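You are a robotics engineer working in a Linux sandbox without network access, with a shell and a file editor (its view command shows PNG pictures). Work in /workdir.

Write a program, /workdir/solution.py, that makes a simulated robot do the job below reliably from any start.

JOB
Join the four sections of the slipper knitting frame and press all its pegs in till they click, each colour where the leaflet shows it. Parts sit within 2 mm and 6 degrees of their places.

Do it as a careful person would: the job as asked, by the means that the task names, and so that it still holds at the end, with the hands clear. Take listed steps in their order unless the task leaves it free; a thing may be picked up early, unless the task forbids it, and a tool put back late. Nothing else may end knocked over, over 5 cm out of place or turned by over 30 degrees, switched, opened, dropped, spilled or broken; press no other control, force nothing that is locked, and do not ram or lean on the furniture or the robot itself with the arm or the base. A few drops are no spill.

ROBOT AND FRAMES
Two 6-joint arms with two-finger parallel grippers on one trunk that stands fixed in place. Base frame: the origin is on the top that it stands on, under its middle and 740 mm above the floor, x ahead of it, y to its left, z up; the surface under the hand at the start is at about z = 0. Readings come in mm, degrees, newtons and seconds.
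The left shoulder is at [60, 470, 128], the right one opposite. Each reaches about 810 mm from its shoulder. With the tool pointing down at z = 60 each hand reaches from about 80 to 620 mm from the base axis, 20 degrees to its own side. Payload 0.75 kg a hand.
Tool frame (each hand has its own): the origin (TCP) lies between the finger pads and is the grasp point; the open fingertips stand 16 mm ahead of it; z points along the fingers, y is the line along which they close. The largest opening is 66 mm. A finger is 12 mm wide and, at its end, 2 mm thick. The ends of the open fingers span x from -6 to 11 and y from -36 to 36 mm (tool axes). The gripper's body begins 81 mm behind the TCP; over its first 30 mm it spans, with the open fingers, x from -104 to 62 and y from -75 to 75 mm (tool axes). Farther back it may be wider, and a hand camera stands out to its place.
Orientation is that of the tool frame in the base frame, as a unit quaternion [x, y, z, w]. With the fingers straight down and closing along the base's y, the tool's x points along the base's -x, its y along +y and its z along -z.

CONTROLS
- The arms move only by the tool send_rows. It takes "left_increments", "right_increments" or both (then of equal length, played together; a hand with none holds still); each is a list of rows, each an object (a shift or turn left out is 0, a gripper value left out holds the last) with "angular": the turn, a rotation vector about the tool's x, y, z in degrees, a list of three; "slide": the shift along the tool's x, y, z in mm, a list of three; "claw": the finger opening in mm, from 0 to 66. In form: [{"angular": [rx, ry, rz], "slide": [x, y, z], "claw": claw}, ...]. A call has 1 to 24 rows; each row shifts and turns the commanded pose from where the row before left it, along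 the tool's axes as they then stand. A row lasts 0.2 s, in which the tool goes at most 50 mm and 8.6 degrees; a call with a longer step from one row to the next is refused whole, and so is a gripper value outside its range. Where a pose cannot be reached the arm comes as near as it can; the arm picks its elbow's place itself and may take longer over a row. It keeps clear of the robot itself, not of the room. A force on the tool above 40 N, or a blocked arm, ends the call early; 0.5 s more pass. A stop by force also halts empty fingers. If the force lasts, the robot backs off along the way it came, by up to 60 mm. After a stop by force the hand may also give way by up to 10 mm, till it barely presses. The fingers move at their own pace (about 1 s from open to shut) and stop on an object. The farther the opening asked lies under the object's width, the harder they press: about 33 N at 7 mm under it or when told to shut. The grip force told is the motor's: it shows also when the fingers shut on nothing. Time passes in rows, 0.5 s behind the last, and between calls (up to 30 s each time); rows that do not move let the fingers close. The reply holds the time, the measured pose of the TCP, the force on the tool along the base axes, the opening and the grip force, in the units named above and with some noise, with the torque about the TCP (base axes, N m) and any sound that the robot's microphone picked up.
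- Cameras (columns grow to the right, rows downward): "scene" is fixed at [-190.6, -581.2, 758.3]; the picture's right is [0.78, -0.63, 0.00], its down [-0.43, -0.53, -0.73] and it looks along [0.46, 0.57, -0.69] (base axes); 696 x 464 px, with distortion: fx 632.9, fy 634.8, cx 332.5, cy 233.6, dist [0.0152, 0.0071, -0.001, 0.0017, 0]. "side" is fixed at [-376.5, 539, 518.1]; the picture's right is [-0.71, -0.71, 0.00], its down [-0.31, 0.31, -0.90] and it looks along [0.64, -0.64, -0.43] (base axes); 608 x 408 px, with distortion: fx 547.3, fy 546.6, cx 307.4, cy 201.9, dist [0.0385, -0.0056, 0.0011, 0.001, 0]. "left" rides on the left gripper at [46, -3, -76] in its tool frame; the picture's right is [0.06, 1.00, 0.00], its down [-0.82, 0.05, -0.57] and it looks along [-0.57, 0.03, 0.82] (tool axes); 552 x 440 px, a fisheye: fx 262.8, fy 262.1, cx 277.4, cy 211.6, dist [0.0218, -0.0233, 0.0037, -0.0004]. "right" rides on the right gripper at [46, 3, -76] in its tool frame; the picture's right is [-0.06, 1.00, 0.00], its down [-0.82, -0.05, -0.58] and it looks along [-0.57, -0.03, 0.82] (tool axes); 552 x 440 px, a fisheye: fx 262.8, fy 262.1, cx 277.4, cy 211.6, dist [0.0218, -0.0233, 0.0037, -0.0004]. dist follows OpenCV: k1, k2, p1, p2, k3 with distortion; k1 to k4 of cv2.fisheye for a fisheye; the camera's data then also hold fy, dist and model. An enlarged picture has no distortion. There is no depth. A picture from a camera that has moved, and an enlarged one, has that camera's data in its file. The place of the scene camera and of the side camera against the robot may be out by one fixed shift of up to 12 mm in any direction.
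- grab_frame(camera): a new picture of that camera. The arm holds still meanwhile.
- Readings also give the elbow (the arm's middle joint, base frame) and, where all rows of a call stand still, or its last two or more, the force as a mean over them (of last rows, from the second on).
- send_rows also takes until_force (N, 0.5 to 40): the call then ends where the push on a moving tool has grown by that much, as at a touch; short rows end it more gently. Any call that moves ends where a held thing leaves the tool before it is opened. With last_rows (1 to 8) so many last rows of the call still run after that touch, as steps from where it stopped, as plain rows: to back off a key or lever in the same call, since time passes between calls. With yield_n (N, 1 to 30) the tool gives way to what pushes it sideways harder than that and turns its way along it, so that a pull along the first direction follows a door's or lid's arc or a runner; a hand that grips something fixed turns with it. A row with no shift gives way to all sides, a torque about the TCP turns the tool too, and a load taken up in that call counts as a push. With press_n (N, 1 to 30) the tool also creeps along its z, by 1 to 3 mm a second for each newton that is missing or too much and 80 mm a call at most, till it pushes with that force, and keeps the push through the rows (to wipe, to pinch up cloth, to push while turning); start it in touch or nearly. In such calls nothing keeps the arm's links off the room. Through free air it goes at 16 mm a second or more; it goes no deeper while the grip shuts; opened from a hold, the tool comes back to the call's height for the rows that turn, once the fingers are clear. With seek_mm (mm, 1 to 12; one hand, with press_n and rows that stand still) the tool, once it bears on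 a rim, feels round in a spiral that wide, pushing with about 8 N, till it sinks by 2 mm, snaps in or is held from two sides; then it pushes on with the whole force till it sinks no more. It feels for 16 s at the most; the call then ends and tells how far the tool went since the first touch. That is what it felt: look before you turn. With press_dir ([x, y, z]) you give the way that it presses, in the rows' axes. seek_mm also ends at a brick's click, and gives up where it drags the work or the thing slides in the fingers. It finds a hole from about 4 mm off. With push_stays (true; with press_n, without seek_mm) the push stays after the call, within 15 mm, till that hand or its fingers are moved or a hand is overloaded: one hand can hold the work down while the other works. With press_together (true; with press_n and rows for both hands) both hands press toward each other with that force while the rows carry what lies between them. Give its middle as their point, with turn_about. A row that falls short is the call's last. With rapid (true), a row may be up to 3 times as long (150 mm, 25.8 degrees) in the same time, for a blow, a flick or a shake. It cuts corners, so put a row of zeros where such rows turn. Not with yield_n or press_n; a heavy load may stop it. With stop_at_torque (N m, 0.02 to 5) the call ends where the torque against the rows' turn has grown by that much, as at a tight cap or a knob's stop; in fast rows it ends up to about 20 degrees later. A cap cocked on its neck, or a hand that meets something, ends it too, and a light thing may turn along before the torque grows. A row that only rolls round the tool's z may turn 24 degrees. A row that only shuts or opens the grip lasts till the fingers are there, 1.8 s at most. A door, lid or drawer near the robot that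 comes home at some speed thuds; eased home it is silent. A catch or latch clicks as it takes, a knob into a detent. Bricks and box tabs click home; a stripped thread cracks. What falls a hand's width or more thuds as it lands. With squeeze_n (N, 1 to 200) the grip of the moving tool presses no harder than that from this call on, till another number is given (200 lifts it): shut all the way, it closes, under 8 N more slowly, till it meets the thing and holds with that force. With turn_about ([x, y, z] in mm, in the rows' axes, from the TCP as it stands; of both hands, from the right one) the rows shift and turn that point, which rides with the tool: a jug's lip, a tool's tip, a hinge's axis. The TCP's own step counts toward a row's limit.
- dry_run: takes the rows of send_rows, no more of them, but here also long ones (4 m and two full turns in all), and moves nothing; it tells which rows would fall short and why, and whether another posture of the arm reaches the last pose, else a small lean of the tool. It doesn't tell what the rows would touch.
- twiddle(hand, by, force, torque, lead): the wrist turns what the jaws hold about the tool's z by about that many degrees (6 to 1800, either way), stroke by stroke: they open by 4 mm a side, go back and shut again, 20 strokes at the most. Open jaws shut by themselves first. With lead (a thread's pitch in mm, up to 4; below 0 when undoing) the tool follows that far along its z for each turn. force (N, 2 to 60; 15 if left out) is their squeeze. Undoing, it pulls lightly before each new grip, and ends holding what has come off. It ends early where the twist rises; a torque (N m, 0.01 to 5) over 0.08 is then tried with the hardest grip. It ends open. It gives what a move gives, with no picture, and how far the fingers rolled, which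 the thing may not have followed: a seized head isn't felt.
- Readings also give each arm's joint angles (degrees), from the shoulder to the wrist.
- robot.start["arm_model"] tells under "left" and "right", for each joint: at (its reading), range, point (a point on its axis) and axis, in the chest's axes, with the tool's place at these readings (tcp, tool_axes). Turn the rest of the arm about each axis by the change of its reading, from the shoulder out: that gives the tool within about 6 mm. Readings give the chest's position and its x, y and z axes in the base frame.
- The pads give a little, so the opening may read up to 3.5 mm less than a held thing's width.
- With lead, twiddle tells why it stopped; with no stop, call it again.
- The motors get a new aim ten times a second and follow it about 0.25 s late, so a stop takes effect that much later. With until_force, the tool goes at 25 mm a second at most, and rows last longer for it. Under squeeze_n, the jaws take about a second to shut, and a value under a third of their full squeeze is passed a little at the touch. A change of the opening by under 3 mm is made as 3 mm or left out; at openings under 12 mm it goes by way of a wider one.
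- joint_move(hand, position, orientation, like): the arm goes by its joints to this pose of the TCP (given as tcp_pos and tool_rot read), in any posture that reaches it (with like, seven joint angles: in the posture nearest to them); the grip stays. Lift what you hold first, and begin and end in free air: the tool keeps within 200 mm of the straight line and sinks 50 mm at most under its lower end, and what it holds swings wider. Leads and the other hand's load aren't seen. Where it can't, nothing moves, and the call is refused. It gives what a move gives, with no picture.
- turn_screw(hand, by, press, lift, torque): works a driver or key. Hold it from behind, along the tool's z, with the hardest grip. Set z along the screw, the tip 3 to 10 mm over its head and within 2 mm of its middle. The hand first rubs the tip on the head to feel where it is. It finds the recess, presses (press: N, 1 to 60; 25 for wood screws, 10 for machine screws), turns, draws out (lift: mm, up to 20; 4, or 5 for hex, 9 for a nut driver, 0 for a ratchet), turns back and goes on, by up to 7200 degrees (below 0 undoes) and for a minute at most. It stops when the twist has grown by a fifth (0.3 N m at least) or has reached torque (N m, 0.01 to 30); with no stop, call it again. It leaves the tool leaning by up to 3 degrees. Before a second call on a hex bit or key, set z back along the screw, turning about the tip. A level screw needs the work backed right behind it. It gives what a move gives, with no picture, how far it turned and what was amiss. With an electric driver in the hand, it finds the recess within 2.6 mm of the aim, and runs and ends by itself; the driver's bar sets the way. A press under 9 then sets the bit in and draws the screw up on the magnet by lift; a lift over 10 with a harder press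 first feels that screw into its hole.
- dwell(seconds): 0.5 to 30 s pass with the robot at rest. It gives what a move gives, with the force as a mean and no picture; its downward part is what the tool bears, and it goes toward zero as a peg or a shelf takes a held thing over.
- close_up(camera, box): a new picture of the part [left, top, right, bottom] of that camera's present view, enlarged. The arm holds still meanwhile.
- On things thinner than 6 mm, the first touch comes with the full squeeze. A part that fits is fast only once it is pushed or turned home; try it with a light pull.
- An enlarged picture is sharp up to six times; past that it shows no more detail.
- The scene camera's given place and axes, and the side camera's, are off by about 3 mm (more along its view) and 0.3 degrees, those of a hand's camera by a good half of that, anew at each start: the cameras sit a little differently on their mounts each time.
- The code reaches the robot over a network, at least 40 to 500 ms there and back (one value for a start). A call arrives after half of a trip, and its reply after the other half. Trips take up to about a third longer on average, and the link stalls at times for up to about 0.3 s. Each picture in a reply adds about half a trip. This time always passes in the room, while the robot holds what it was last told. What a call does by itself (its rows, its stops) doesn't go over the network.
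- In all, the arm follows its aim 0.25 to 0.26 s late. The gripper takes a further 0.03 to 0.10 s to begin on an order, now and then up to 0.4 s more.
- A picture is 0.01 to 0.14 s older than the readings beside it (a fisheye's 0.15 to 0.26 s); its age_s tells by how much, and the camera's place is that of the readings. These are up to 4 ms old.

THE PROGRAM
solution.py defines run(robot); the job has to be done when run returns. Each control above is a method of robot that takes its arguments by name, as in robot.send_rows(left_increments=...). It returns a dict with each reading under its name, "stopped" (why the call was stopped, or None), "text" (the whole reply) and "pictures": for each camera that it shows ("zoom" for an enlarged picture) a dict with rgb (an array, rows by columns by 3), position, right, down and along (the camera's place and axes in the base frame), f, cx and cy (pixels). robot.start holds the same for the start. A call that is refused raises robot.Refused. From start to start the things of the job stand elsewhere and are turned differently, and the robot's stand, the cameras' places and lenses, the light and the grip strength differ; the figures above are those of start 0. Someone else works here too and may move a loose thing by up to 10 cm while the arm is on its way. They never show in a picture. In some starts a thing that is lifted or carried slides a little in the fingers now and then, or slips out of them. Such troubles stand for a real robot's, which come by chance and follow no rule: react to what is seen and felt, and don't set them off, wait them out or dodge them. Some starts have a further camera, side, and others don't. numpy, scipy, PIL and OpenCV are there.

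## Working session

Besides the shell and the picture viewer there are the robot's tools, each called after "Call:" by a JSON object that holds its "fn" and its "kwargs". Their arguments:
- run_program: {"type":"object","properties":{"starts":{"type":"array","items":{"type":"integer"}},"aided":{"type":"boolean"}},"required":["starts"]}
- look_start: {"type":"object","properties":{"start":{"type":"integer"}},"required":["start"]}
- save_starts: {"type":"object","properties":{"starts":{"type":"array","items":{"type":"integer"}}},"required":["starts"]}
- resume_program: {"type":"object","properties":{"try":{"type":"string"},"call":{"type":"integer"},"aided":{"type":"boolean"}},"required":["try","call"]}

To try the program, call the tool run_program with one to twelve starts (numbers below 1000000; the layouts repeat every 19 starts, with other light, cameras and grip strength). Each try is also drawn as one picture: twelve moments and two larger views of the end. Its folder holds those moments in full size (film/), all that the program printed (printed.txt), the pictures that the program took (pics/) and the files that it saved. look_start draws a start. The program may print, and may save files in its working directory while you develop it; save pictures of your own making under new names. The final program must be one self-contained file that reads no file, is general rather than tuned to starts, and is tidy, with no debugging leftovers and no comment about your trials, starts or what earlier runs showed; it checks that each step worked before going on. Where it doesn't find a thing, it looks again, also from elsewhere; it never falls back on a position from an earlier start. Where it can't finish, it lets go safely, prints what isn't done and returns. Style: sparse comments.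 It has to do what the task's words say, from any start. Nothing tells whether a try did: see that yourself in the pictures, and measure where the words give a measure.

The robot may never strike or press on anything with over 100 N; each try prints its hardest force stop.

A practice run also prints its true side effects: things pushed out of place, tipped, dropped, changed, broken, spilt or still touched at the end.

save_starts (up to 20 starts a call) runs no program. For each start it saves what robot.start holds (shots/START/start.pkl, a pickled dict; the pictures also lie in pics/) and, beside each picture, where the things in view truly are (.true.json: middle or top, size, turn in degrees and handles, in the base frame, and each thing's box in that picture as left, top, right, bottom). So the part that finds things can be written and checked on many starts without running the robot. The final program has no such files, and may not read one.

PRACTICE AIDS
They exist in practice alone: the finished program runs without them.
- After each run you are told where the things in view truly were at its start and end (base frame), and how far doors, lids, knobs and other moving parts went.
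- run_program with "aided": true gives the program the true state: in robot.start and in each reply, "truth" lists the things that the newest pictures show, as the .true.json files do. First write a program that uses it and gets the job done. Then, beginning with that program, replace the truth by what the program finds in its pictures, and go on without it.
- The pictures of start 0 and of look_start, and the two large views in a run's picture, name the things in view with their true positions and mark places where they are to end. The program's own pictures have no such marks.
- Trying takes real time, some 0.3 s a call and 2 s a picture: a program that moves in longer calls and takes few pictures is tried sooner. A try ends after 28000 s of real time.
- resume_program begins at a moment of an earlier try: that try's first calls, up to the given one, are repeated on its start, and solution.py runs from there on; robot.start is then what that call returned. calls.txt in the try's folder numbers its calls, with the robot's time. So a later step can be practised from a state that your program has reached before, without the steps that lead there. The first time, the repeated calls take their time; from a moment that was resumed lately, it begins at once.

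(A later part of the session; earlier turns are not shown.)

```bash
cd /workdir && ls && cat build.sh && wc -l src/*.py dev/*.py && cat src/a_geo.py src/b_shapes.py
```

```text
build.sh
ck
dev
pics
runs
shots
solution.py
src
start0
v
#!/bin/bash
cd /workdir; cat src/*.py dev/hooks.py > dev/sol.py; python -c "import sys; sys.path.insert(0,'dev'); import sol"
   195 src/a_geo.py
   189 src/b_shapes.py
   301 src/c_arm.py
    91 src/d_room.py
   218 src/e_see.py
   127 src/f_job.py
   154 src/g_hand.py
    22 dev/a1.py
    19 dev/a2.py
    72 dev/ba.py
    27 dev/c1.py
    10 dev/c2.py
    23 dev/dv.py
     7 dev/ex.py
    37 dev/g1.py
    37 dev/g2.py
    30 dev/g3.py
    40 dev/hooks.py
    44 dev/k1.py
    30 dev/k2.py
   103 dev/lib0.py
    28 dev/m1.py
    10 dev/mont.py
    16 dev/s1.py
    19 dev/s2.py
  1315 dev/sol.py
    11 dev/t1.py
    24 dev/t10.py
    10 dev/t2.py
    24 dev/t3.py
    17 dev/t4.py
    14 dev/t5.py
    13 dev/t6.py
    19 dev/t7.py
     7 dev/t8.py
    14 dev/t9.py
   145 dev/vis0.py
     7 dev/vw.py
  3469 total
"""Builds the slipper knitting frame: joins its four sections, then presses in the thirteen pegs.

All places are in the work mat's frame (origin on the table under its middle, x towards the
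leaflet, z up), in millimetres. Poses are 4 x 4 matrices.
"""
from functools import lru_cache

import cv2
import numpy as np
from scipy.optimize import linprog

UP = np.array([0.0, 0.0, 1.0])
DEG = np.pi / 180


# ---------------------------------------------------------------- geometry

def unit(v):
    return v / (np.linalg.norm(v, axis=-1, keepdims=True) + 1e-12)


def turn(axis, angle):
    """Rotation about x, y or z (0, 1, 2); the angle may be an array."""
    c, s = np.cos(angle), np.sin(angle)
    i, j = (axis + 1) % 3, (axis + 2) % 3
    R = np.zeros(np.shape(c) + (3, 3))
    R[..., axis, axis] = 1
    R[..., i, i], R[..., i, j], R[..., j, i], R[..., j, j] = c, -s, s, c
    return R


def rotation(v):
    return cv2.Rodrigues(np.array(v, float))[0]


def rotvec(R):
    v = np.array([R[2, 1] - R[1, 2], R[0, 2] - R[2, 0], R[1, 0] - R[0, 1]]) / 2
    angle = np.arctan2(np.linalg.norm(v), (np.trace(R) - 1) / 2)
    return unit(v) * angle if angle < 3 else cv2.Rodrigues(np.ascontiguousarray(R))[0].ravel()


def pose(R, p):
    M = np.zeros(np.broadcast_shapes(np.shape(R)[:-2], np.shape(p)[:-1]) + (4, 4))
    M[..., :3, :3], M[..., :3, 3], M[..., 3, 3] = R, p, 1
    return M


def shift(x=0.0, y=0.0, z=0.0):
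    return pose(np.eye(3), [x, y, z])


def planar(x, y, z, degrees):
    return pose(turn(2, degrees * DEG), [x, y, z])


def inv(M):
    return np.linalg.inv(M)


def apply(M, points):
    return np.asarray(points, float) @ M[:3, :3].T + M[:3, 3]


def nudge(M, x):
    return M @ pose(rotation(x[3:6]), x[:3])


def offset(A, B):
    """The nudge that takes A to B."""
    D = inv(A) @ B
    return np.r_[D[:3, 3], rotvec(D[:3, :3])]


def heading(v):
    return np.arctan2(v[1], v[0]) / DEG


def wrap(degrees):
    return (degrees + 180) % 360 - 180


def pointing(yaw, tilt=0.0, lean=0.0):
    """Tool pointing down; its camera is on the side away from yaw, and rises with tilt."""
    return turn(2, yaw * DEG) @ np.diag([-1.0, 1, -1]) @ turn(0, lean * DEG) @ turn(1, tilt * DEG)


def grid(*axes):
    return [a.ravel() for a in np.meshgrid(*axes, indexing='ij')]


def jacobian(function, x, step):
    value = function(x)
    columns = [(function(x + step * e) - value) / step for e in np.eye(len(x))]
    return value, np.stack(columns, -1)


# ---------------------------------------------------------------- pictures

class Picture:
    def __init__(self, data):
        self.data, self.rgb = data, data['rgb']
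        self.model = data.get('model')
        self.focal = np.array([data['f'], data.get('fy', data['f'])])
        self.centre = np.array([data['cx'], data['cy']])
        u, _, v = np.linalg.svd(np.array([data['right'], data['down'], data['along']], float).T)
        self.told = pose(u @ v, data['position'])
        self.camera = self.told
        self.free = np.ones(self.rgb.shape[:2], bool)
        self.smooth = cv2.GaussianBlur(self.rgb.astype(np.float32), (0, 0), 0.9)
        grey = self.smooth.mean(2, keepdims=True)
        self.channels = np.concatenate([grey, 1.5 * (self.smooth - grey)], 2)

    def pixels(self, X):
        """Pixels of points given in the camera's frame."""
        xy, z = X[..., :2], X[..., 2:]
        if self.model == 'fisheye':
            r = np.linalg.norm(xy, axis=-1, keepdims=True) + 1e-12
            t = np.minimum(np.arctan2(r, z), 1.6)
            xy = xy / r * t * np.polyval(np.r_[self.data['dist'][::-1], 1], t * t)
        else:
            xy = xy / np.maximum(z, 1e-3)
        if self.model == 'radial':
            k1, k2, p1, p2, k3 = self.data['dist']
            a, b = np.clip(xy[..., :1], -2, 2), np.clip(xy[..., 1:], -2, 2)
            r2 = a * a + b * b
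            xy = xy * np.polyval([k3, k2, k1, 1], r2) + np.concatenate(
                [2 * p1 * a * b + p2 * (r2 + 2 * a * a), p1 * (r2 + 2 * b * b) + 2 * p2 * a * b], -1)
        return xy * self.focal + self.centre

    def project(self, points):
        return self.pixels(apply(inv(self.camera), points))

    def shows(self, uv, border=3):
        h, w = self.free.shape
        ok = ((uv > border) & (uv < np.array([w, h]) - 1 - border)).all(-1)
        ok[ok] = self.free[uv[ok][:, 1].astype(int), uv[ok][:, 0].astype(int)]
        return ok

    def sample(self, image, uv):
        uv = np.clip(uv, -1e4, 1e4).astype(np.float32)
        return cv2.remap(image, uv[..., 0], uv[..., 1], cv2.INTER_LINEAR,
                         borderMode=cv2.BORDER_REPLICATE)

    def edges(self, uv, normals, reach):
        """Distance along each normal to the best edge within reach, and that edge's strength."""
        steps = np.arange(-reach - 1, reach + 1.01)
        line = uv[:, None] + steps[:, None] * normals[:, None]
        along = normals[:, None, ::-1] * [-1, 1]
        profile = sum(self.sample(self.channels, line + k * along) for k in (-1.2, 0, 1.2)) / 3
        g = np.linalg.norm(np.diff(profile, axis=1), axis=2)
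        g /= 2 * np.sqrt(profile[..., 0].mean(1, keepdims=True) + 4)
        at = steps[1:-2] + 0.5
        peak = (g[:, 1:-1] >= g[:, :-2]) & (g[:, 1:-1] > g[:, 2:])
        score = peak * np.sqrt(g[:, 1:-1]) * np.exp(-(at / reach) ** 2)
        k, i = score.argmax(1), np.arange(len(uv))
        a, b, c = g[i, k], g[i, k + 1], g[i, k + 2]
        fine = np.clip(0.5 * (a - c) / np.minimum(a - 2 * b + c, -1e-6), -0.5, 0.5)
        return at[k] + fine, np.where(score.max(1) > 0, b, 0)

    def outline(self, shape, M):
        """The shape's visible edges at M: their points on it, pixels, normals and weights."""
        local = inv(self.camera) @ M
        points, tangents, weights = shape.contour(inv(local)[:3, 3])
        uv = self.pixels(apply(local, points))
        along = unit(self.pixels(apply(local, points + 0.05 * tangents)) - uv)
        ok = (weights > 0) & self.shows(uv)
        return points[ok], uv[ok], along[ok, ::-1] * [-1, 1], weights[ok]

    def fit(self, shape, M, spread, reaches=(12, 8, 6, 4, 3, 2, 2), about=None):
        """Moves the shape till its edges lie on the picture's.

        spread is how far each nudge of the first guess may be off. Gives the pose, the share
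        of the edges that were found, and the information that they hold about a nudge.
        """
        about = M if about is None else about
        prior = np.diag(1 / np.array(spread, float) ** 2)
        view = inv(self.camera)
        for reach in reaches:
            points, uv, normals, weights = self.outline(shape, M)
            if len(uv) < 20:
                return M, 0.0, np.zeros((6, 6))
            distance, strength = self.edges(uv, normals, reach)
            found = uv + distance[:, None] * normals
            trust = np.clip((strength - 0.05) / 0.15, 0, 1)
            scale = 0.3 * reach
            for _ in range(3):
                miss, J = jacobian(
                    lambda x: ((self.pixels(apply(view @ nudge(M, x), points)) - found)
                               * normals).sum(1), np.zeros(6), 1e-4)
                w = weights * trust / (1 + (miss / scale) ** 2) ** 2 / max(1, scale) ** 2
                information = J.T @ (J * w[:, None])
                M = nudge(M, -np.linalg.solve(information + prior,
                                              J.T @ (w * miss) + prior @ offset(about, M)))
        share = np.average((np.abs(miss) < 1) * trust, weights=weights)
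        return M, share, information


# ---------------------------------------------------------------- the kit's shapes

MAT_HALF, MAT_TOP, RACK_HEIGHT = np.array([117.5, 327.3]), 8.0, 10.5
RACKS = [(62.2, 165, 11.3, 106.3, 6), (62.2, -165, 11.3, 106.3, 6), (-20, -255, 11.3, 11.3, 1)]
THICK, RING, HALF_STRAIGHT, STEM, PEG_RADIUS = 18.0, 36.0, 28.0, 10.9, 6.06


def arc(radius, first, last, count, x=0.0):
    t = np.linspace(first, last, count) * DEG
    return list(zip(x + radius * np.cos(t), radius * np.sin(t)))


def box(a, b):
    return np.array([(a, -b), (a, b), (-a, b), (-a, -b)], float)


def at_height(xy, z):
    return np.c_[xy, np.zeros(len(xy)) + z]


def along_polygon(corners, step):
    """Evenly spread points of a counter-clockwise polygon, with tangents and outward normals."""
    sides = np.roll(corners, -1, 0) - corners
    counts = np.maximum(1, np.round(np.linalg.norm(sides, axis=1) / step)).astype(int)
    points = [a + d * (np.arange(n)[:, None] + 0.5) / n for a, d, n in zip(corners, sides, counts)]
    tangents = np.repeat(unit(sides), counts, 0)
    return np.vstack(points), tangents, tangents[:, ::-1] * [1, -1]


def circles(centres, radius, z, count):
    u = np.array(arc(1, 0, 360, count + 1)[:-1])
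    points = (np.reshape(centres, (-1, 1, 2)) + radius * u).reshape(-1, 2)
    return at_height(points, z), at_height(np.tile(u[:, ::-1] * [1, -1], (len(centres), 1)), 0)


class Section:
    """A flat piece with chamfered edges and holes; its origin lies in its underside."""
    chamfer, hole_radius = 0.4, 3.68

    def __init__(self, corners, holes):
        self.corners, self.holes = np.array(corners, float), np.array(holes, float)
        self.rim, self.tangents, self.normals = along_polygon(self.corners, 1.2)
        self.low = self.corners.min(0) - 1
        inside = np.zeros((4 * (self.corners.max(0) - self.low + 1)[::-1]).astype(int), np.uint8)
        cv2.fillPoly(inside, [np.round(64 * (self.corners - self.low)).astype(np.int32)], 1, shift=4)
        self.inside = cv2.erode(inside, np.ones((3, 3)))
        self.middle = np.r_[np.argwhere(inside).mean(0)[::-1] / 4 + self.low, THICK / 2]
        self.solid = np.vstack([at_height(self.rim, 0), at_height(self.rim, THICK)])

    def covers(self, xy):
        cell = np.round(4 * (xy - self.low)).astype(int)
        cell = np.clip(cell, 0, np.array(self.inside.shape[::-1]) - 1)
        return self.inside[cell[..., 1], cell[..., 0]] > 0

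    def hides(self, points, eye):
        rays = eye - points
        k = (np.linspace(0.5, THICK - 0.7, 12) - points[:, 2:]) / rays[:, 2:]
        crossings = points[:, None, :2] + k[..., None] * rays[:, None, :2]
        return ((k > 0) & (k < 1) & self.covers(crossings)).any(1)

    def contour(self, eye):
        c = self.chamfer
        facing = ((eye[:2] - self.rim) * self.normals).sum(1)
        inset = np.where(facing > 0, c / 2, np.where(-facing > eye[2] - THICK, c, 0))
        top = at_height(self.rim - self.normals * inset[:, None], THICK - c + inset)
        inset = np.where(facing > eye[2], c, 0)
        bottom = at_height(self.rim - self.normals * inset[:, None], c - inset)
        holes, round_holes = circles(self.holes, self.hole_radius, THICK - c, 16)
        tangents = at_height(self.tangents, 0)
        weights = np.r_[np.where(facing > 0, 0.3, 1), (facing > 0) & ~self.hides(bottom, eye),
                        np.ones(len(holes))]
        return np.vstack([top, bottom, holes]), np.vstack([tangents, tangents, round_holes]), weights


def straight_section():
    half = [(28, -11.14), (28, -4.45), (20.87, -7.09), (20.87, 7.09), (28, 4.45), (28, 11.14)]
    return Section(half + [(-x, -y) for x, y in half], [(13.04, 0), (-13.04, 0)])


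def end_section(lug):
    """Half a ring round the origin on the side of +x; its tenons point along -x."""
    def tenon(y):
        return [(0, y + 3.75), (-7.17, y + 6.4), (-7.17, y - 6.4), (0, y - 3.75)]
    outer, holes = arc(47, -90, 90, 70), arc(36.09, -67.44, 67.44, 4)
    if lug:
        outer = arc(47, -90, -11, 30) + arc(8.98, -90, 90, 16, 61.92) + arc(47, 11, 90, 30)
        holes.append((62.04, 0))
    return Section(outer + tenon(RING) + arc(24.87, 90, -90, 40) + tenon(-RING), holes)


class Peg:
    """A turned peg along z, with its origin at the tip of the stem."""

    def __init__(self, length):
        self.length = n = length
        self.profile = np.array([(0, 0), (2.44, 0), (3.56, 1.12), (3.56, 10.87), (6.05, 10.88),
                                 (6.05, 13.03), (4.68, 15.04), (4.68, n - 7.06), (6.07, n - 5),
                                 (6.07, n - 2.02), (4.09, n), (0, n + 1e-6)])
        self.sides = np.diff(self.profile, axis=0)
        self.normals = unit(self.sides[:, ::-1] * [1, -1])
        self.middle = np.array([0, 0, (n + 5) / 2])
        self.solid = np.vstack([circles([(0, 0)], self.radius(z), z, 12)[0]
                                for z in np.linspace(0.01, n - 0.01, 30)])

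    def radius(self, z):
        return np.interp(z, self.profile[1:-1, 1], self.profile[1:-1, 0], left=-9, right=-9)

    def hides(self, points, eye):
        Q = points[:, None] + unit(eye - points)[:, None] * np.arange(0.8, 45, 0.8)[:, None]
        return (np.hypot(Q[..., 0], Q[..., 1]) < self.radius(Q[..., 2]) - 0.12).any(1)

    def contour(self, eye):
        away, azimuth = np.hypot(eye[0], eye[1]) + 1e-9, np.arctan2(eye[1], eye[0])
        points, tangents, seen = [], [], []
        for (r, z), (dr, dz), (nr, nz) in zip(self.profile[1:], self.sides[1:-1], self.normals[1:]):
            graze = (r * nr - nz * (eye[2] - z)) / (nr * away + 1e-12)
            if abs(graze) < 1:
                count = int(np.hypot(dr, dz) / 0.8) + 1
                k = (np.arange(count) + 0.5) / count
                for side in (1, -1):
                    a = azimuth + side * np.arccos(graze)
                    u = np.array([np.cos(a), np.sin(a)])
                    points.append(at_height((r + k * dr)[:, None] * u, z + k * dz))
                    tangents.append(np.tile(-side * unit(np.r_[dr * u, dz]), (count, 1)))
                    seen.append(np.ones(count, bool))
        ring, round_ring = circles([(0, 0)], 1, 0, 36)
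        for j, (r, z) in enumerate(self.profile[1:-1]):
            (dr0, dz0), (dr1, dz1) = self.sides[j:j + 2]
            if dr0 * dz1 > dz0 * dr1:
                below, above = (nr * (ring @ eye - r) + nz * (eye[2] - z) > 0
                                for nr, nz in self.normals[j:j + 2])
                points.append(r * ring + z * UP)
                tangents.append(round_ring * np.where(below, 1, -1)[:, None])
                seen.append(below != above)
        seen = np.concatenate(seen)
        points, tangents = np.vstack(points)[seen], np.vstack(tangents)[seen]
        return points, tangents, 1.0 * ~self.hides(points, eye)


class Mat:
    """The felt's border and the wooden racks on it."""

    def __init__(self):
        self.border = along_polygon(box(*MAT_HALF), 6.5)
        racks = [along_polygon(box(a, b) + (x, y), 5.6) for x, y, a, b, _ in RACKS]
        self.racks = [np.vstack(column) for column in zip(*racks)]
        self.holes = [(x, y + 38 * (k - (n - 1) / 2)) for x, y, _, _, n in RACKS for k in range(n)]

    def contour(self, eye):
        rim, tangents, normals = self.racks
        facing = ((eye[:2] - rim) * normals).sum(1) > 0
        holes, round_holes = circles(self.holes, 3.3, MAT_TOP + RACK_HEIGHT, 8)
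        points = [at_height(self.border[0], MAT_TOP),
                  at_height(rim, MAT_TOP + RACK_HEIGHT * ~facing), holes]
        tangents = [at_height(self.border[1], 0), at_height(tangents, 0), round_holes]
        weights = np.r_[np.ones(len(points[0])), np.where(facing, 0.4, 1), np.ones(len(holes))]
        return np.vstack(points), np.vstack(tangents), weights

    def search(self, picture, guesses, margin):
        """Of many poses of the mat, the one with dark felt inside and light things around it."""
        rim, normals = (np.vstack([self.border[k], self.racks[k] * (1 - k)])[::2] for k in (0, 2))
        sides = [at_height(rim + k * margin * normals, MAT_TOP) for k in (1, -1)]
        grey = cv2.GaussianBlur(picture.channels[..., 0], (0, 0), 1.5)
        local = inv(picture.camera) @ guesses
        uv = [picture.pixels(side @ local[:, :3, :3].transpose(0, 2, 1) + local[:, None, :3, 3])
              for side in sides]
        step = picture.sample(grey, uv[0]) - picture.sample(grey, uv[1])
        score = (np.clip(step, -50, 50) * picture.shows(uv[0]) * picture.shows(uv[1])).sum(1)
        return guesses[score.argmax()]


MAT = Mat()
SHAPES = {'lugged': end_section(True), 'plain': end_section(False), 'straight': straight_section(),
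          'white': Peg(45), 'orange': Peg(45), 'yellow': Peg(33)}
KIT = {'lugged': 1, 'plain': 1, 'straight': 2, 'white': 8, 'orange': 4, 'yellow': 1}


def floor_height(xy):
    return MAT_TOP * (np.abs(xy) < MAT_HALF).all(-1)


def locate_mat(picture):
    """The mat's pose in the robot's base frame, from a fixed camera."""
    x, y, yaw = grid(np.arange(170, 430, 8), np.arange(-200, 201, 8), np.arange(-12, 13, 3))
    M = MAT.search(picture, pose(turn(2, yaw * DEG), np.c_[x, y, 0 * x]), 8)
    M, share, _ = picture.fit(MAT, M, (10, 10, 0.1, 1e-3, 1e-3, 0.05), (8, 6, 4, 3, 2))
    return M, share
```

```bash
cd /workdir && cat src/c_arm.py src/d_room.py
```

```text
# ---------------------------------------------------------------- arms

SLACK = np.array([0.25, 0.55, 0.34, 0.11, 0.11, 0.3]) * DEG
JOINT_LOW = np.array([-150, -95, 8, -135, 18, -168]) * DEG
JOINT_HIGH = np.array([150, 66, 165, 135, 120, 168]) * DEG
SIGHT = np.array([-np.sin(7 * DEG), 0, np.cos(7 * DEG)])
TIP = 16.0


def finger_outline(opening, side, depths):
    """Corners of one finger's sections at these distances behind its tip."""
    d, across, out = grid(depths, (-1, 1), (0, 1))
    return np.c_[across * (5.5 + 0.32 * d), side * (opening / 2 + out * (2 + 0.32 * d)), TIP - d]


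class Linkage:
    """Waist, shoulder, elbow and a spherical wrist; all angles are zero with the arm upright."""

    def __init__(self, model, chest):
        used = [k for k, (low, high) in enumerate(model['range']) if high - low > 10]
        back, points = np.eye(4), []
        for k in used:
            point = np.array(model['point'][k], float)
            points.append(apply(back, point))
            R = rotation(unit(np.array(model['axis'][k], float)) * -model['at'][k] * DEG)
            back = back @ pose(R, point - R @ point)
        self.shoulder = points[1] + chest
        self.upper = (points[2] - points[1]) * [1, 0, 1]
        self.fore = points[4][2] - points[2][2]
        self.hand = apply(back, model['tcp'])[2] - points[4][2]

    def chain(self, q):
        waist = turn(2, q[..., 0])
        elbow = self.shoulder + waist @ turn(1, q[..., 1]) @ self.upper
        forearm = waist @ turn(1, q[..., 1] + q[..., 2])
        wrist = elbow + self.fore * forearm[..., 2]
        R = forearm @ turn(2, q[..., 3]) @ turn(1, q[..., 4]) @ turn(2, q[..., 5])
        return waist[..., 1], elbow, forearm, wrist, R

    def forward(self, q):
        *_, wrist, R = self.chain(q)
        return pose(R, wrist + self.hand * R[..., 2])

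    def inverse(self, M):
        w = M[..., :3, 3] - self.hand * M[..., :3, 2] - self.shoulder
        a, b, d = np.linalg.norm(self.upper), self.fore, np.linalg.norm(w, axis=-1)
        waist = np.arctan2(w[..., 1], w[..., 0])
        slope = np.arccos(w[..., 2] / d)
        upper = slope - np.arccos(np.clip((a * a + d * d - b * b) / (2 * a * d), -1, 1))
        fore = slope + np.arccos(np.clip((b * b + d * d - a * a) / (2 * b * d), -1, 1))
        shoulder = upper - np.arctan2(self.upper[0], self.upper[2])
        R = turn(1, -fore) @ turn(2, -waist) @ M[..., :3, :3]
        return np.stack([waist, shoulder, fore - shoulder, np.arctan2(R[..., 1, 2], R[..., 0, 2]),
                         np.arccos(np.clip(R[..., 2, 2], -1, 1)),
                         np.arctan2(R[..., 2, 1], -R[..., 2, 0])], -1)

    def axes(self, q):
        """Each joint's axis and a point on it."""
        pitch, elbow, forearm, wrist, R = self.chain(q)
        wrist_pitch = (forearm @ turn(2, q[..., 3]))[..., 1]
        axes = np.stack([0 * pitch + UP, pitch, pitch, forearm[..., 2], wrist_pitch, R[..., 2]], -2)
        shoulder = 0 * elbow + self.shoulder
        return axes, np.stack([shoulder, shoulder, elbow, wrist, wrist, wrist], -2)

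    def weight_torques(self, q):
        """Roughly what the arm's own weight puts on each joint, in N m."""
        axes, points = self.axes(q)
        shoulder, elbow, wrist = (points[..., k, :] for k in (1, 2, 3))
        masses = [(1, 0.79, 0.26 * shoulder + 0.74 * elbow), (2, 0.73, 0.37 * elbow + 0.63 * wrist),
                  (5, 0.71, wrist + self.chain(q)[4] @ np.array([-22.0, 0, 98]))]
        return sum((np.arange(6) <= last)
                   * (np.cross(centre[..., None, :] - points, -9.81e-3 * kg * UP) * axes).sum(-1)
                   for last, kg, centre in masses)


class Arm:
    """One arm, with a model of how its true pose differs from the one that it reads."""

    # Base pose, joint offsets, joint flex per N m, camera mount.
    SPREAD = np.r_[20, 20, 3, np.array([0.5, 0.5, 1.5, 1, 3, 3, 3, 3, 3]) * DEG,
                   np.array([0.01, 0.2, 0.3, 0.5, 0.5, 0.5]) * DEG, 1.7, 1.7, 2.2, [0.2 * DEG] * 3]

    def __init__(self, robot, side, base):
        self.robot, self.side, self.reply = robot, side, robot.start
        self.links = Linkage(robot.start['arm_model'][side], robot.start['chest position'])
        self.first_base, self.errors, self.sightings = base, np.zeros(24), []
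        self.slack, self.aim = np.zeros(6), None
        self.mount = inv(self.read_pose()) @ Picture(robot.start['pictures'][side]).told
        self.pictures_taken = 1
        self.shoulder = apply(base, self.links.shoulder)

    def reading(self, name):
        return np.array(self.reply[f'{self.side}_{name}'], float)

    def read_pose(self):
        *v, w = unit(self.reading('tool_rot'))
        R = rotation(2 * np.arctan2(np.linalg.norm(v), w) * unit(np.array(v)))
        return pose(R, self.reading('tcp_pos'))

    def joints(self):
        return self.links.inverse(self.read_pose())

    def bend(self, q, errors):
        return errors[6:12] + errors[12:18] * (self.links.weight_torques(q) - [0, 5, 3, 0, 0, 0])

    def true_pose(self, q, errors=None):
        errors = self.errors if errors is None else errors
        return nudge(self.first_base, errors) @ self.links.forward(q + self.bend(q, errors))

    def camera_pose(self, q, errors=None):
        errors = self.errors if errors is None else errors
        return self.true_pose(q, errors) @ nudge(self.mount, errors[18:])

    def joints_for(self, M):
        q = self.links.inverse(inv(nudge(self.first_base, self.errors)) @ M)
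        return q - self.bend(q - self.bend(q, self.errors), self.errors)

    def pose(self):
        return self.true_pose(self.joints())

    def margin(self, M):
        """How far the nearest joint is from its limit at these tool poses, in degrees."""
        q = self.joints_for(M)
        bent = q[..., 2] - np.arctan2(self.links.upper[0], self.links.upper[2]) - 22 * DEG
        return np.minimum(np.minimum(q - JOINT_LOW, JOINT_HIGH - q).min(-1), bent) / DEG

    # ------------------------------------------------------------ motion

    def send(self, aims, claw=None, **options):
        """Plays rows that take the motors' aim through these joint angles."""
        rows, last = [], self.links.forward(self.aim)
        for M in self.links.forward(np.array(aims)):
            x = offset(last, M)
            count = int(max(np.linalg.norm(x[:3]) / 48, np.linalg.norm(x[3:]) / (8.3 * DEG))) + 1
            for between in [nudge(last, x * k / count) for k in range(1, count + 1)]:
                x = offset(last, between)
                rows.append({'slide': x[:3].tolist(), 'angular': (x[3:] / DEG).tolist()})
                last = between
        if claw is not None:
            rows[0]['claw'] = float(claw)
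        self.aim = aims[-1]
        for k in range(0, len(rows), 24):
            self.reply = self.robot.send_rows(**{self.side + '_increments': rows[k:k + 24]}, **options)
            if self.reply['stopped']:
                log('   stopped:', self.reply['stopped'])
                self.slack = np.zeros(6)
                break
        return not self.reply['stopped']

    def drive(self, goals, rest=2, **options):
        """Takes the joints through these readings; each aim leads its joint by the friction."""
        q = self.joints()
        self.aim, aims = q + self.slack, []
        for goal in goals:
            self.slack = np.where(np.abs(goal - q) > 0.03 * DEG, np.sign(goal - q) * SLACK, self.slack)
            aims.append(goal + self.slack)
            q = goal
        if rest:
            aims += aims[-1:] * rest + [q]
            self.slack = np.zeros(6)
        return self.send(aims, **options)

    def follow(self, poses, **options):
        return self.drive(self.joints_for(np.array(poses)), **options)

    def path(self, A, B, step=30.0):
        """Poses on the straight line from A to B, turned as the joints would turn them."""
        qa, qb = self.joints_for(A), self.joints_for(B)
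        count = int(max(np.linalg.norm(B[:3, 3] - A[:3, 3]) / step,
                        np.abs(qb - qa).max() / (6.5 * DEG))) + 1
        k = np.arange(1, count + 1)[:, None] / count
        R = self.true_pose(qa + k * (qb - qa))[:, :3, :3]
        return list(pose(R, A[:3, 3] + k * (B[:3, 3] - A[:3, 3])))

    def move(self, M, step=30.0, **options):
        return self.follow(self.path(self.pose(), M, step), **options)

    def settle(self, M, within, tries=4):
        for _ in range(tries):
            if np.linalg.norm(self.pose()[:3, 3] - M[:3, 3]) < within:
                break
            self.follow([M])

    def rates(self, point):
        """How a point of the tool moves and turns for each joint, per radian."""
        q = self.joints()
        base = nudge(self.first_base, self.errors)
        axes, points = self.links.axes(q + self.bend(q, self.errors))
        axes = axes @ base[:3, :3].T
        return np.cross(axes, apply(self.pose(), point) - apply(base, points)).T, axes.T

    def landing(self, point, z):
        """Where a point of the tool comes to the height z if the shoulder alone lowers it."""
        here, velocity = apply(self.pose(), point), self.rates(point)[0][:, 1]
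        return here + velocity * (z - here[2]) / velocity[2]

    def trim(self, point, by, twist=0.0):
        """Shifts a point's landing place and turns the tool a little, mostly with the wrist,
        whose joints stick least."""
        moves, turns = self.rates(point)
        moves = moves - np.outer(moves[:, 1], moves[2]) / moves[2, 1]
        q, step = self.joints(), np.zeros(6)
        step[3:] = np.linalg.solve(np.vstack([moves[:2, 3:], turns[2, 3:]]), np.r_[by[:2], twist])
        self.drive([q + step])

    def sink(self, point, depth, **options):
        """Lowers a point of the tool with the shoulder alone; the other joints stay stuck."""
        step = np.eye(6)[1] * -depth / self.rates(point)[0][2, 1]
        q, count = self.joints(), int(abs(depth) / 2.5) + 1
        return self.drive([q + step * k / count for k in range(1, count + 1)], **options)

    def set_claw(self, opening, **options):
        self.reply = self.robot.send_rows(**{self.side + '_increments': [{'claw': float(opening)}]},
                                          **options)

    # ------------------------------------------------------------ camera

    def picture(self, points=None):
        """A picture from the hand's camera, enlarged to just hold these points if any are given."""
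        if points is None:
            data = self.robot.grab_frame(camera=self.side)['pictures'][self.side]
        else:
            whole = Picture(self.robot.start['pictures'][self.side])
            uv = whole.pixels(apply(inv(self.camera_pose(self.joints())), points))
            size = np.array(whole.free.shape[::-1])
            half = np.clip(np.ptp(uv, axis=0).max() / 2, 46, size.min() / 2)
            middle = np.clip((uv.min(0) + uv.max(0)) / 2, half, size - half)
            frame = np.r_[middle - half, middle + half].astype(int).tolist()
            data = self.robot.close_up(camera=self.side, box=frame)['pictures']['zoom']
        picture = Picture(data)
        if self.pictures_taken < 20:
            self.pictures_taken += 1
            self.mount = nudge(self.mount, offset(self.mount, inv(self.read_pose()) @ picture.told)
                               / self.pictures_taken)
        picture.joints = self.links.inverse(picture.told @ inv(self.mount))
        self.place(picture)
        self.mask_fingers(picture)
        keep(self, picture)
        return picture

    def place(self, picture):
        picture.tool = self.true_pose(picture.joints)
        picture.camera = self.camera_pose(picture.joints)

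    def mask_fingers(self, picture, margin=2.0):
        hidden = np.zeros(picture.free.shape, np.uint8)
        pad = np.array(grid(*[(-margin, margin)] * 3)).T
        for side in (1, -1):
            for depth in range(0, 80, 10):
                corners = finger_outline(self.reading('opening'), side, (depth, depth + 10))
                uv = picture.project(apply(picture.tool, (corners[:, None] + pad).reshape(-1, 3)))
                cv2.fillConvexPoly(hidden, cv2.convexHull(np.clip(uv, -9e3, 9e3).astype(np.int32)), 1)
        if picture.model == 'fisheye':
            v, u = np.indices(hidden.shape)
            hidden[(np.hypot(u - picture.centre[0], v - picture.centre[1]) > 1.05 * picture.focal[0])
                   | (v > picture.centre[1] + 0.4 * picture.focal[1])] = 1
        picture.free = hidden == 0

    def sight_mat(self, picture):
        """Where the camera truly was against the mat, and how sure that is; None if not found."""
        self.place(picture)
        M, reaches = np.eye(4), (8, 6, 4, 3, 2, 2)
        if len(self.sightings) < 4:
            tilts = np.array(grid(*[np.arange(-9, 9.1, 1.2)] * 2, np.arange(-6, 6.1, 2))).T * DEG
            swings = pose(turn(0, tilts[:, 0]) @ turn(1, tilts[:, 1]) @ turn(2, tilts[:, 2]), 0 * tilts)
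            M = MAT.search(picture, picture.camera @ swings @ inv(picture.camera), 6)
            reaches = (12, 10) + reaches
        M, share, information = max(
            (picture.fit(MAT, M @ shift(y=y), (20, 20, 10, 0.05, 0.05, 0.05), reaches)
             for y in ((0, -12, 12) if len(self.sightings) < 8 else (0,))), key=lambda f: f[1])
        log('  mat', self.side, round(share, 2), offset(picture.camera, inv(M) @ picture.camera) / [1, 1, 1, DEG, DEG, DEG])
        if share < 0.55:
            return None
        camera = inv(M) @ picture.camera
        lever = jacobian(lambda x: offset(camera, nudge(np.eye(4), -x) @ camera), np.zeros(6), 1e-4)[1]
        doubt = 2 * lever @ inv(information + 1e-4 * np.eye(6)) @ lever.T
        doubt += np.diag([0.3] * 3 + [0.06 * DEG] * 3) ** 2
        return picture.joints, camera, inv(np.linalg.cholesky(doubt))

    def calibrate(self, pictures, afresh=False):
        """Fits the arm's errors to whole pictures of the mat, with or without the earlier ones."""
        found = [s for s in map(self.sight_mat, pictures) if s is not None]
        if not found:
            return
        self.sightings = found if afresh else self.sightings + found
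        q, cameras, scales = (np.array(column) for column in zip(*self.sightings))

        def misses(x):
            D = inv(cameras) @ self.camera_pose(q, x * self.SPREAD)
            twist = (D[:, [2, 0, 1], [1, 2, 0]] - D[:, [1, 2, 0], [2, 0, 1]]) / 2
            return (scales @ np.c_[D[:, :3, 3], twist][..., None]).ravel()

        x = np.zeros(24)
        for round_ in range(7):
            miss, J = jacobian(misses, x, 1e-4)
            w = np.repeat(1 / (1 + (round_ > 1) * (miss.reshape(-1, 6) ** 2).mean(1) / 4), 6)
            x -= np.linalg.solve(J.T @ (J * w[:, None]) + np.eye(24), J.T @ (w * miss) + x)
        self.errors = x * self.SPREAD
        self.misfit = np.sqrt((miss.reshape(-1, 6) ** 2).mean(1))


# ---------------------------------------------------------------- what is in the way

def block(x, y, z, step):
    """Points on the faces of a box given by its three ranges."""
    ranges = np.array([x, y, z], float)
    points = np.array(grid(*[np.linspace(a, b, int((b - a) / step) + 2) for a, b in ranges])).T
    return points[np.isclose(points[..., None], ranges).any((1, 2))]


GRIPPER_BODY = np.vstack([block((-32, 32), (-77, 77), (-98, -66), 9),
                          block((30, 63), (-13, 13), (-92, -68), 9),
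                          block((-105, -30), (-25, 25), (-127, -80), 9),
                          block((-42, 42), (-42, 42), (-230, -100), 25)])


def finger_points(opening):
    d, across, out, side = grid([0, 2, 4, 7, 10, 14, 18, 24, 30, 38, 46, 55, 65, 75],
                                np.linspace(-1, 1, 7), (0, 0.5, 1), (-1, 1))
    size = 0.32 * np.minimum(d, 62)
    return np.c_[across * (5.5 + size), side * (opening / 2 + out * (2 + size)), TIP - d]


class Part:
    def __init__(self, kind, M, share=1.0):
        self.kind, self.pose, self.share = kind, M, share
        self.fitted, self.failures = False, 0

    @property
    def shape(self):
        return SHAPES[self.kind]

    @property
    def is_peg(self):
        return isinstance(self.shape, Peg)

    @property
    def middle(self):
        return apply(self.pose, self.shape.middle)

    def solid(self):
        return apply(self.pose, self.shape.solid)

    def gap(self):
        """How far it seems to float above the table, mat or racks."""
        solid = self.solid()
        return (solid[:, 2] - BARE.under(solid)).min()


class Relief:
    """A height map of the table with the racks and some parts, plus the post and the leaflet."""
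    LOW, CELLS = np.array([-420, -620]), (800, 1240)

    def __init__(self, parts, post, leaflet):
        self.post, self.leaflet = post, leaflet
        self.height = np.zeros(self.CELLS[::-1], np.float32)
        self.paint(box(*MAT_HALF), MAT_TOP)
        for x, y, a, b, _ in RACKS:
            self.paint(box(a, b) + (x, y), MAT_TOP + RACK_HEIGHT)
        for part in parts:
            solid = part.solid()
            if part.is_peg:
                for rings in np.array_split(solid, 6):
                    self.paint(cv2.convexHull(rings[:, :2].astype(np.float32))[:, 0], rings[:, 2].max())
            else:
                self.paint(apply(part.pose, at_height(part.shape.corners, THICK / 2))[:, :2],
                           solid[:, 2].max())
        self.widened = {}

    def paint(self, corners, z):
        layer = np.zeros_like(self.height)
        cv2.fillPoly(layer, [np.round(16 * (corners - self.LOW)).astype(np.int32)], float(z), shift=4)
        np.maximum(self.height, layer, out=self.height)

    def under(self, points, margin=0):
        if margin not in self.widened:
            disc = cv2.getStructuringElement(cv2.MORPH_ELLIPSE, (2 * margin + 1,) * 2)
            self.widened[margin] = cv2.dilate(self.height, disc)
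        cell = np.clip(np.round(points[..., :2] - self.LOW).astype(int), 0, np.array(self.CELLS) - 1)
        return self.widened[margin][cell[..., 1], cell[..., 0]]

    def room(self, points, margin):
        """The least free space under or beside these points."""
        z = points[..., 2]
        post = np.linalg.norm(points[..., :2] - self.post, axis=-1) - np.where(z < 100, 70, 45)
        leaflet = np.maximum(self.leaflet + 0.47 * z - points[..., 0], z - 270)
        return np.minimum(z - self.under(points, margin), np.minimum(post, leaflet)).min(-1)

    def hand_room(self, M, opening):
        return min(self.room(apply(M, GRIPPER_BODY), 6), self.room(apply(M, finger_points(opening)), 3))
```

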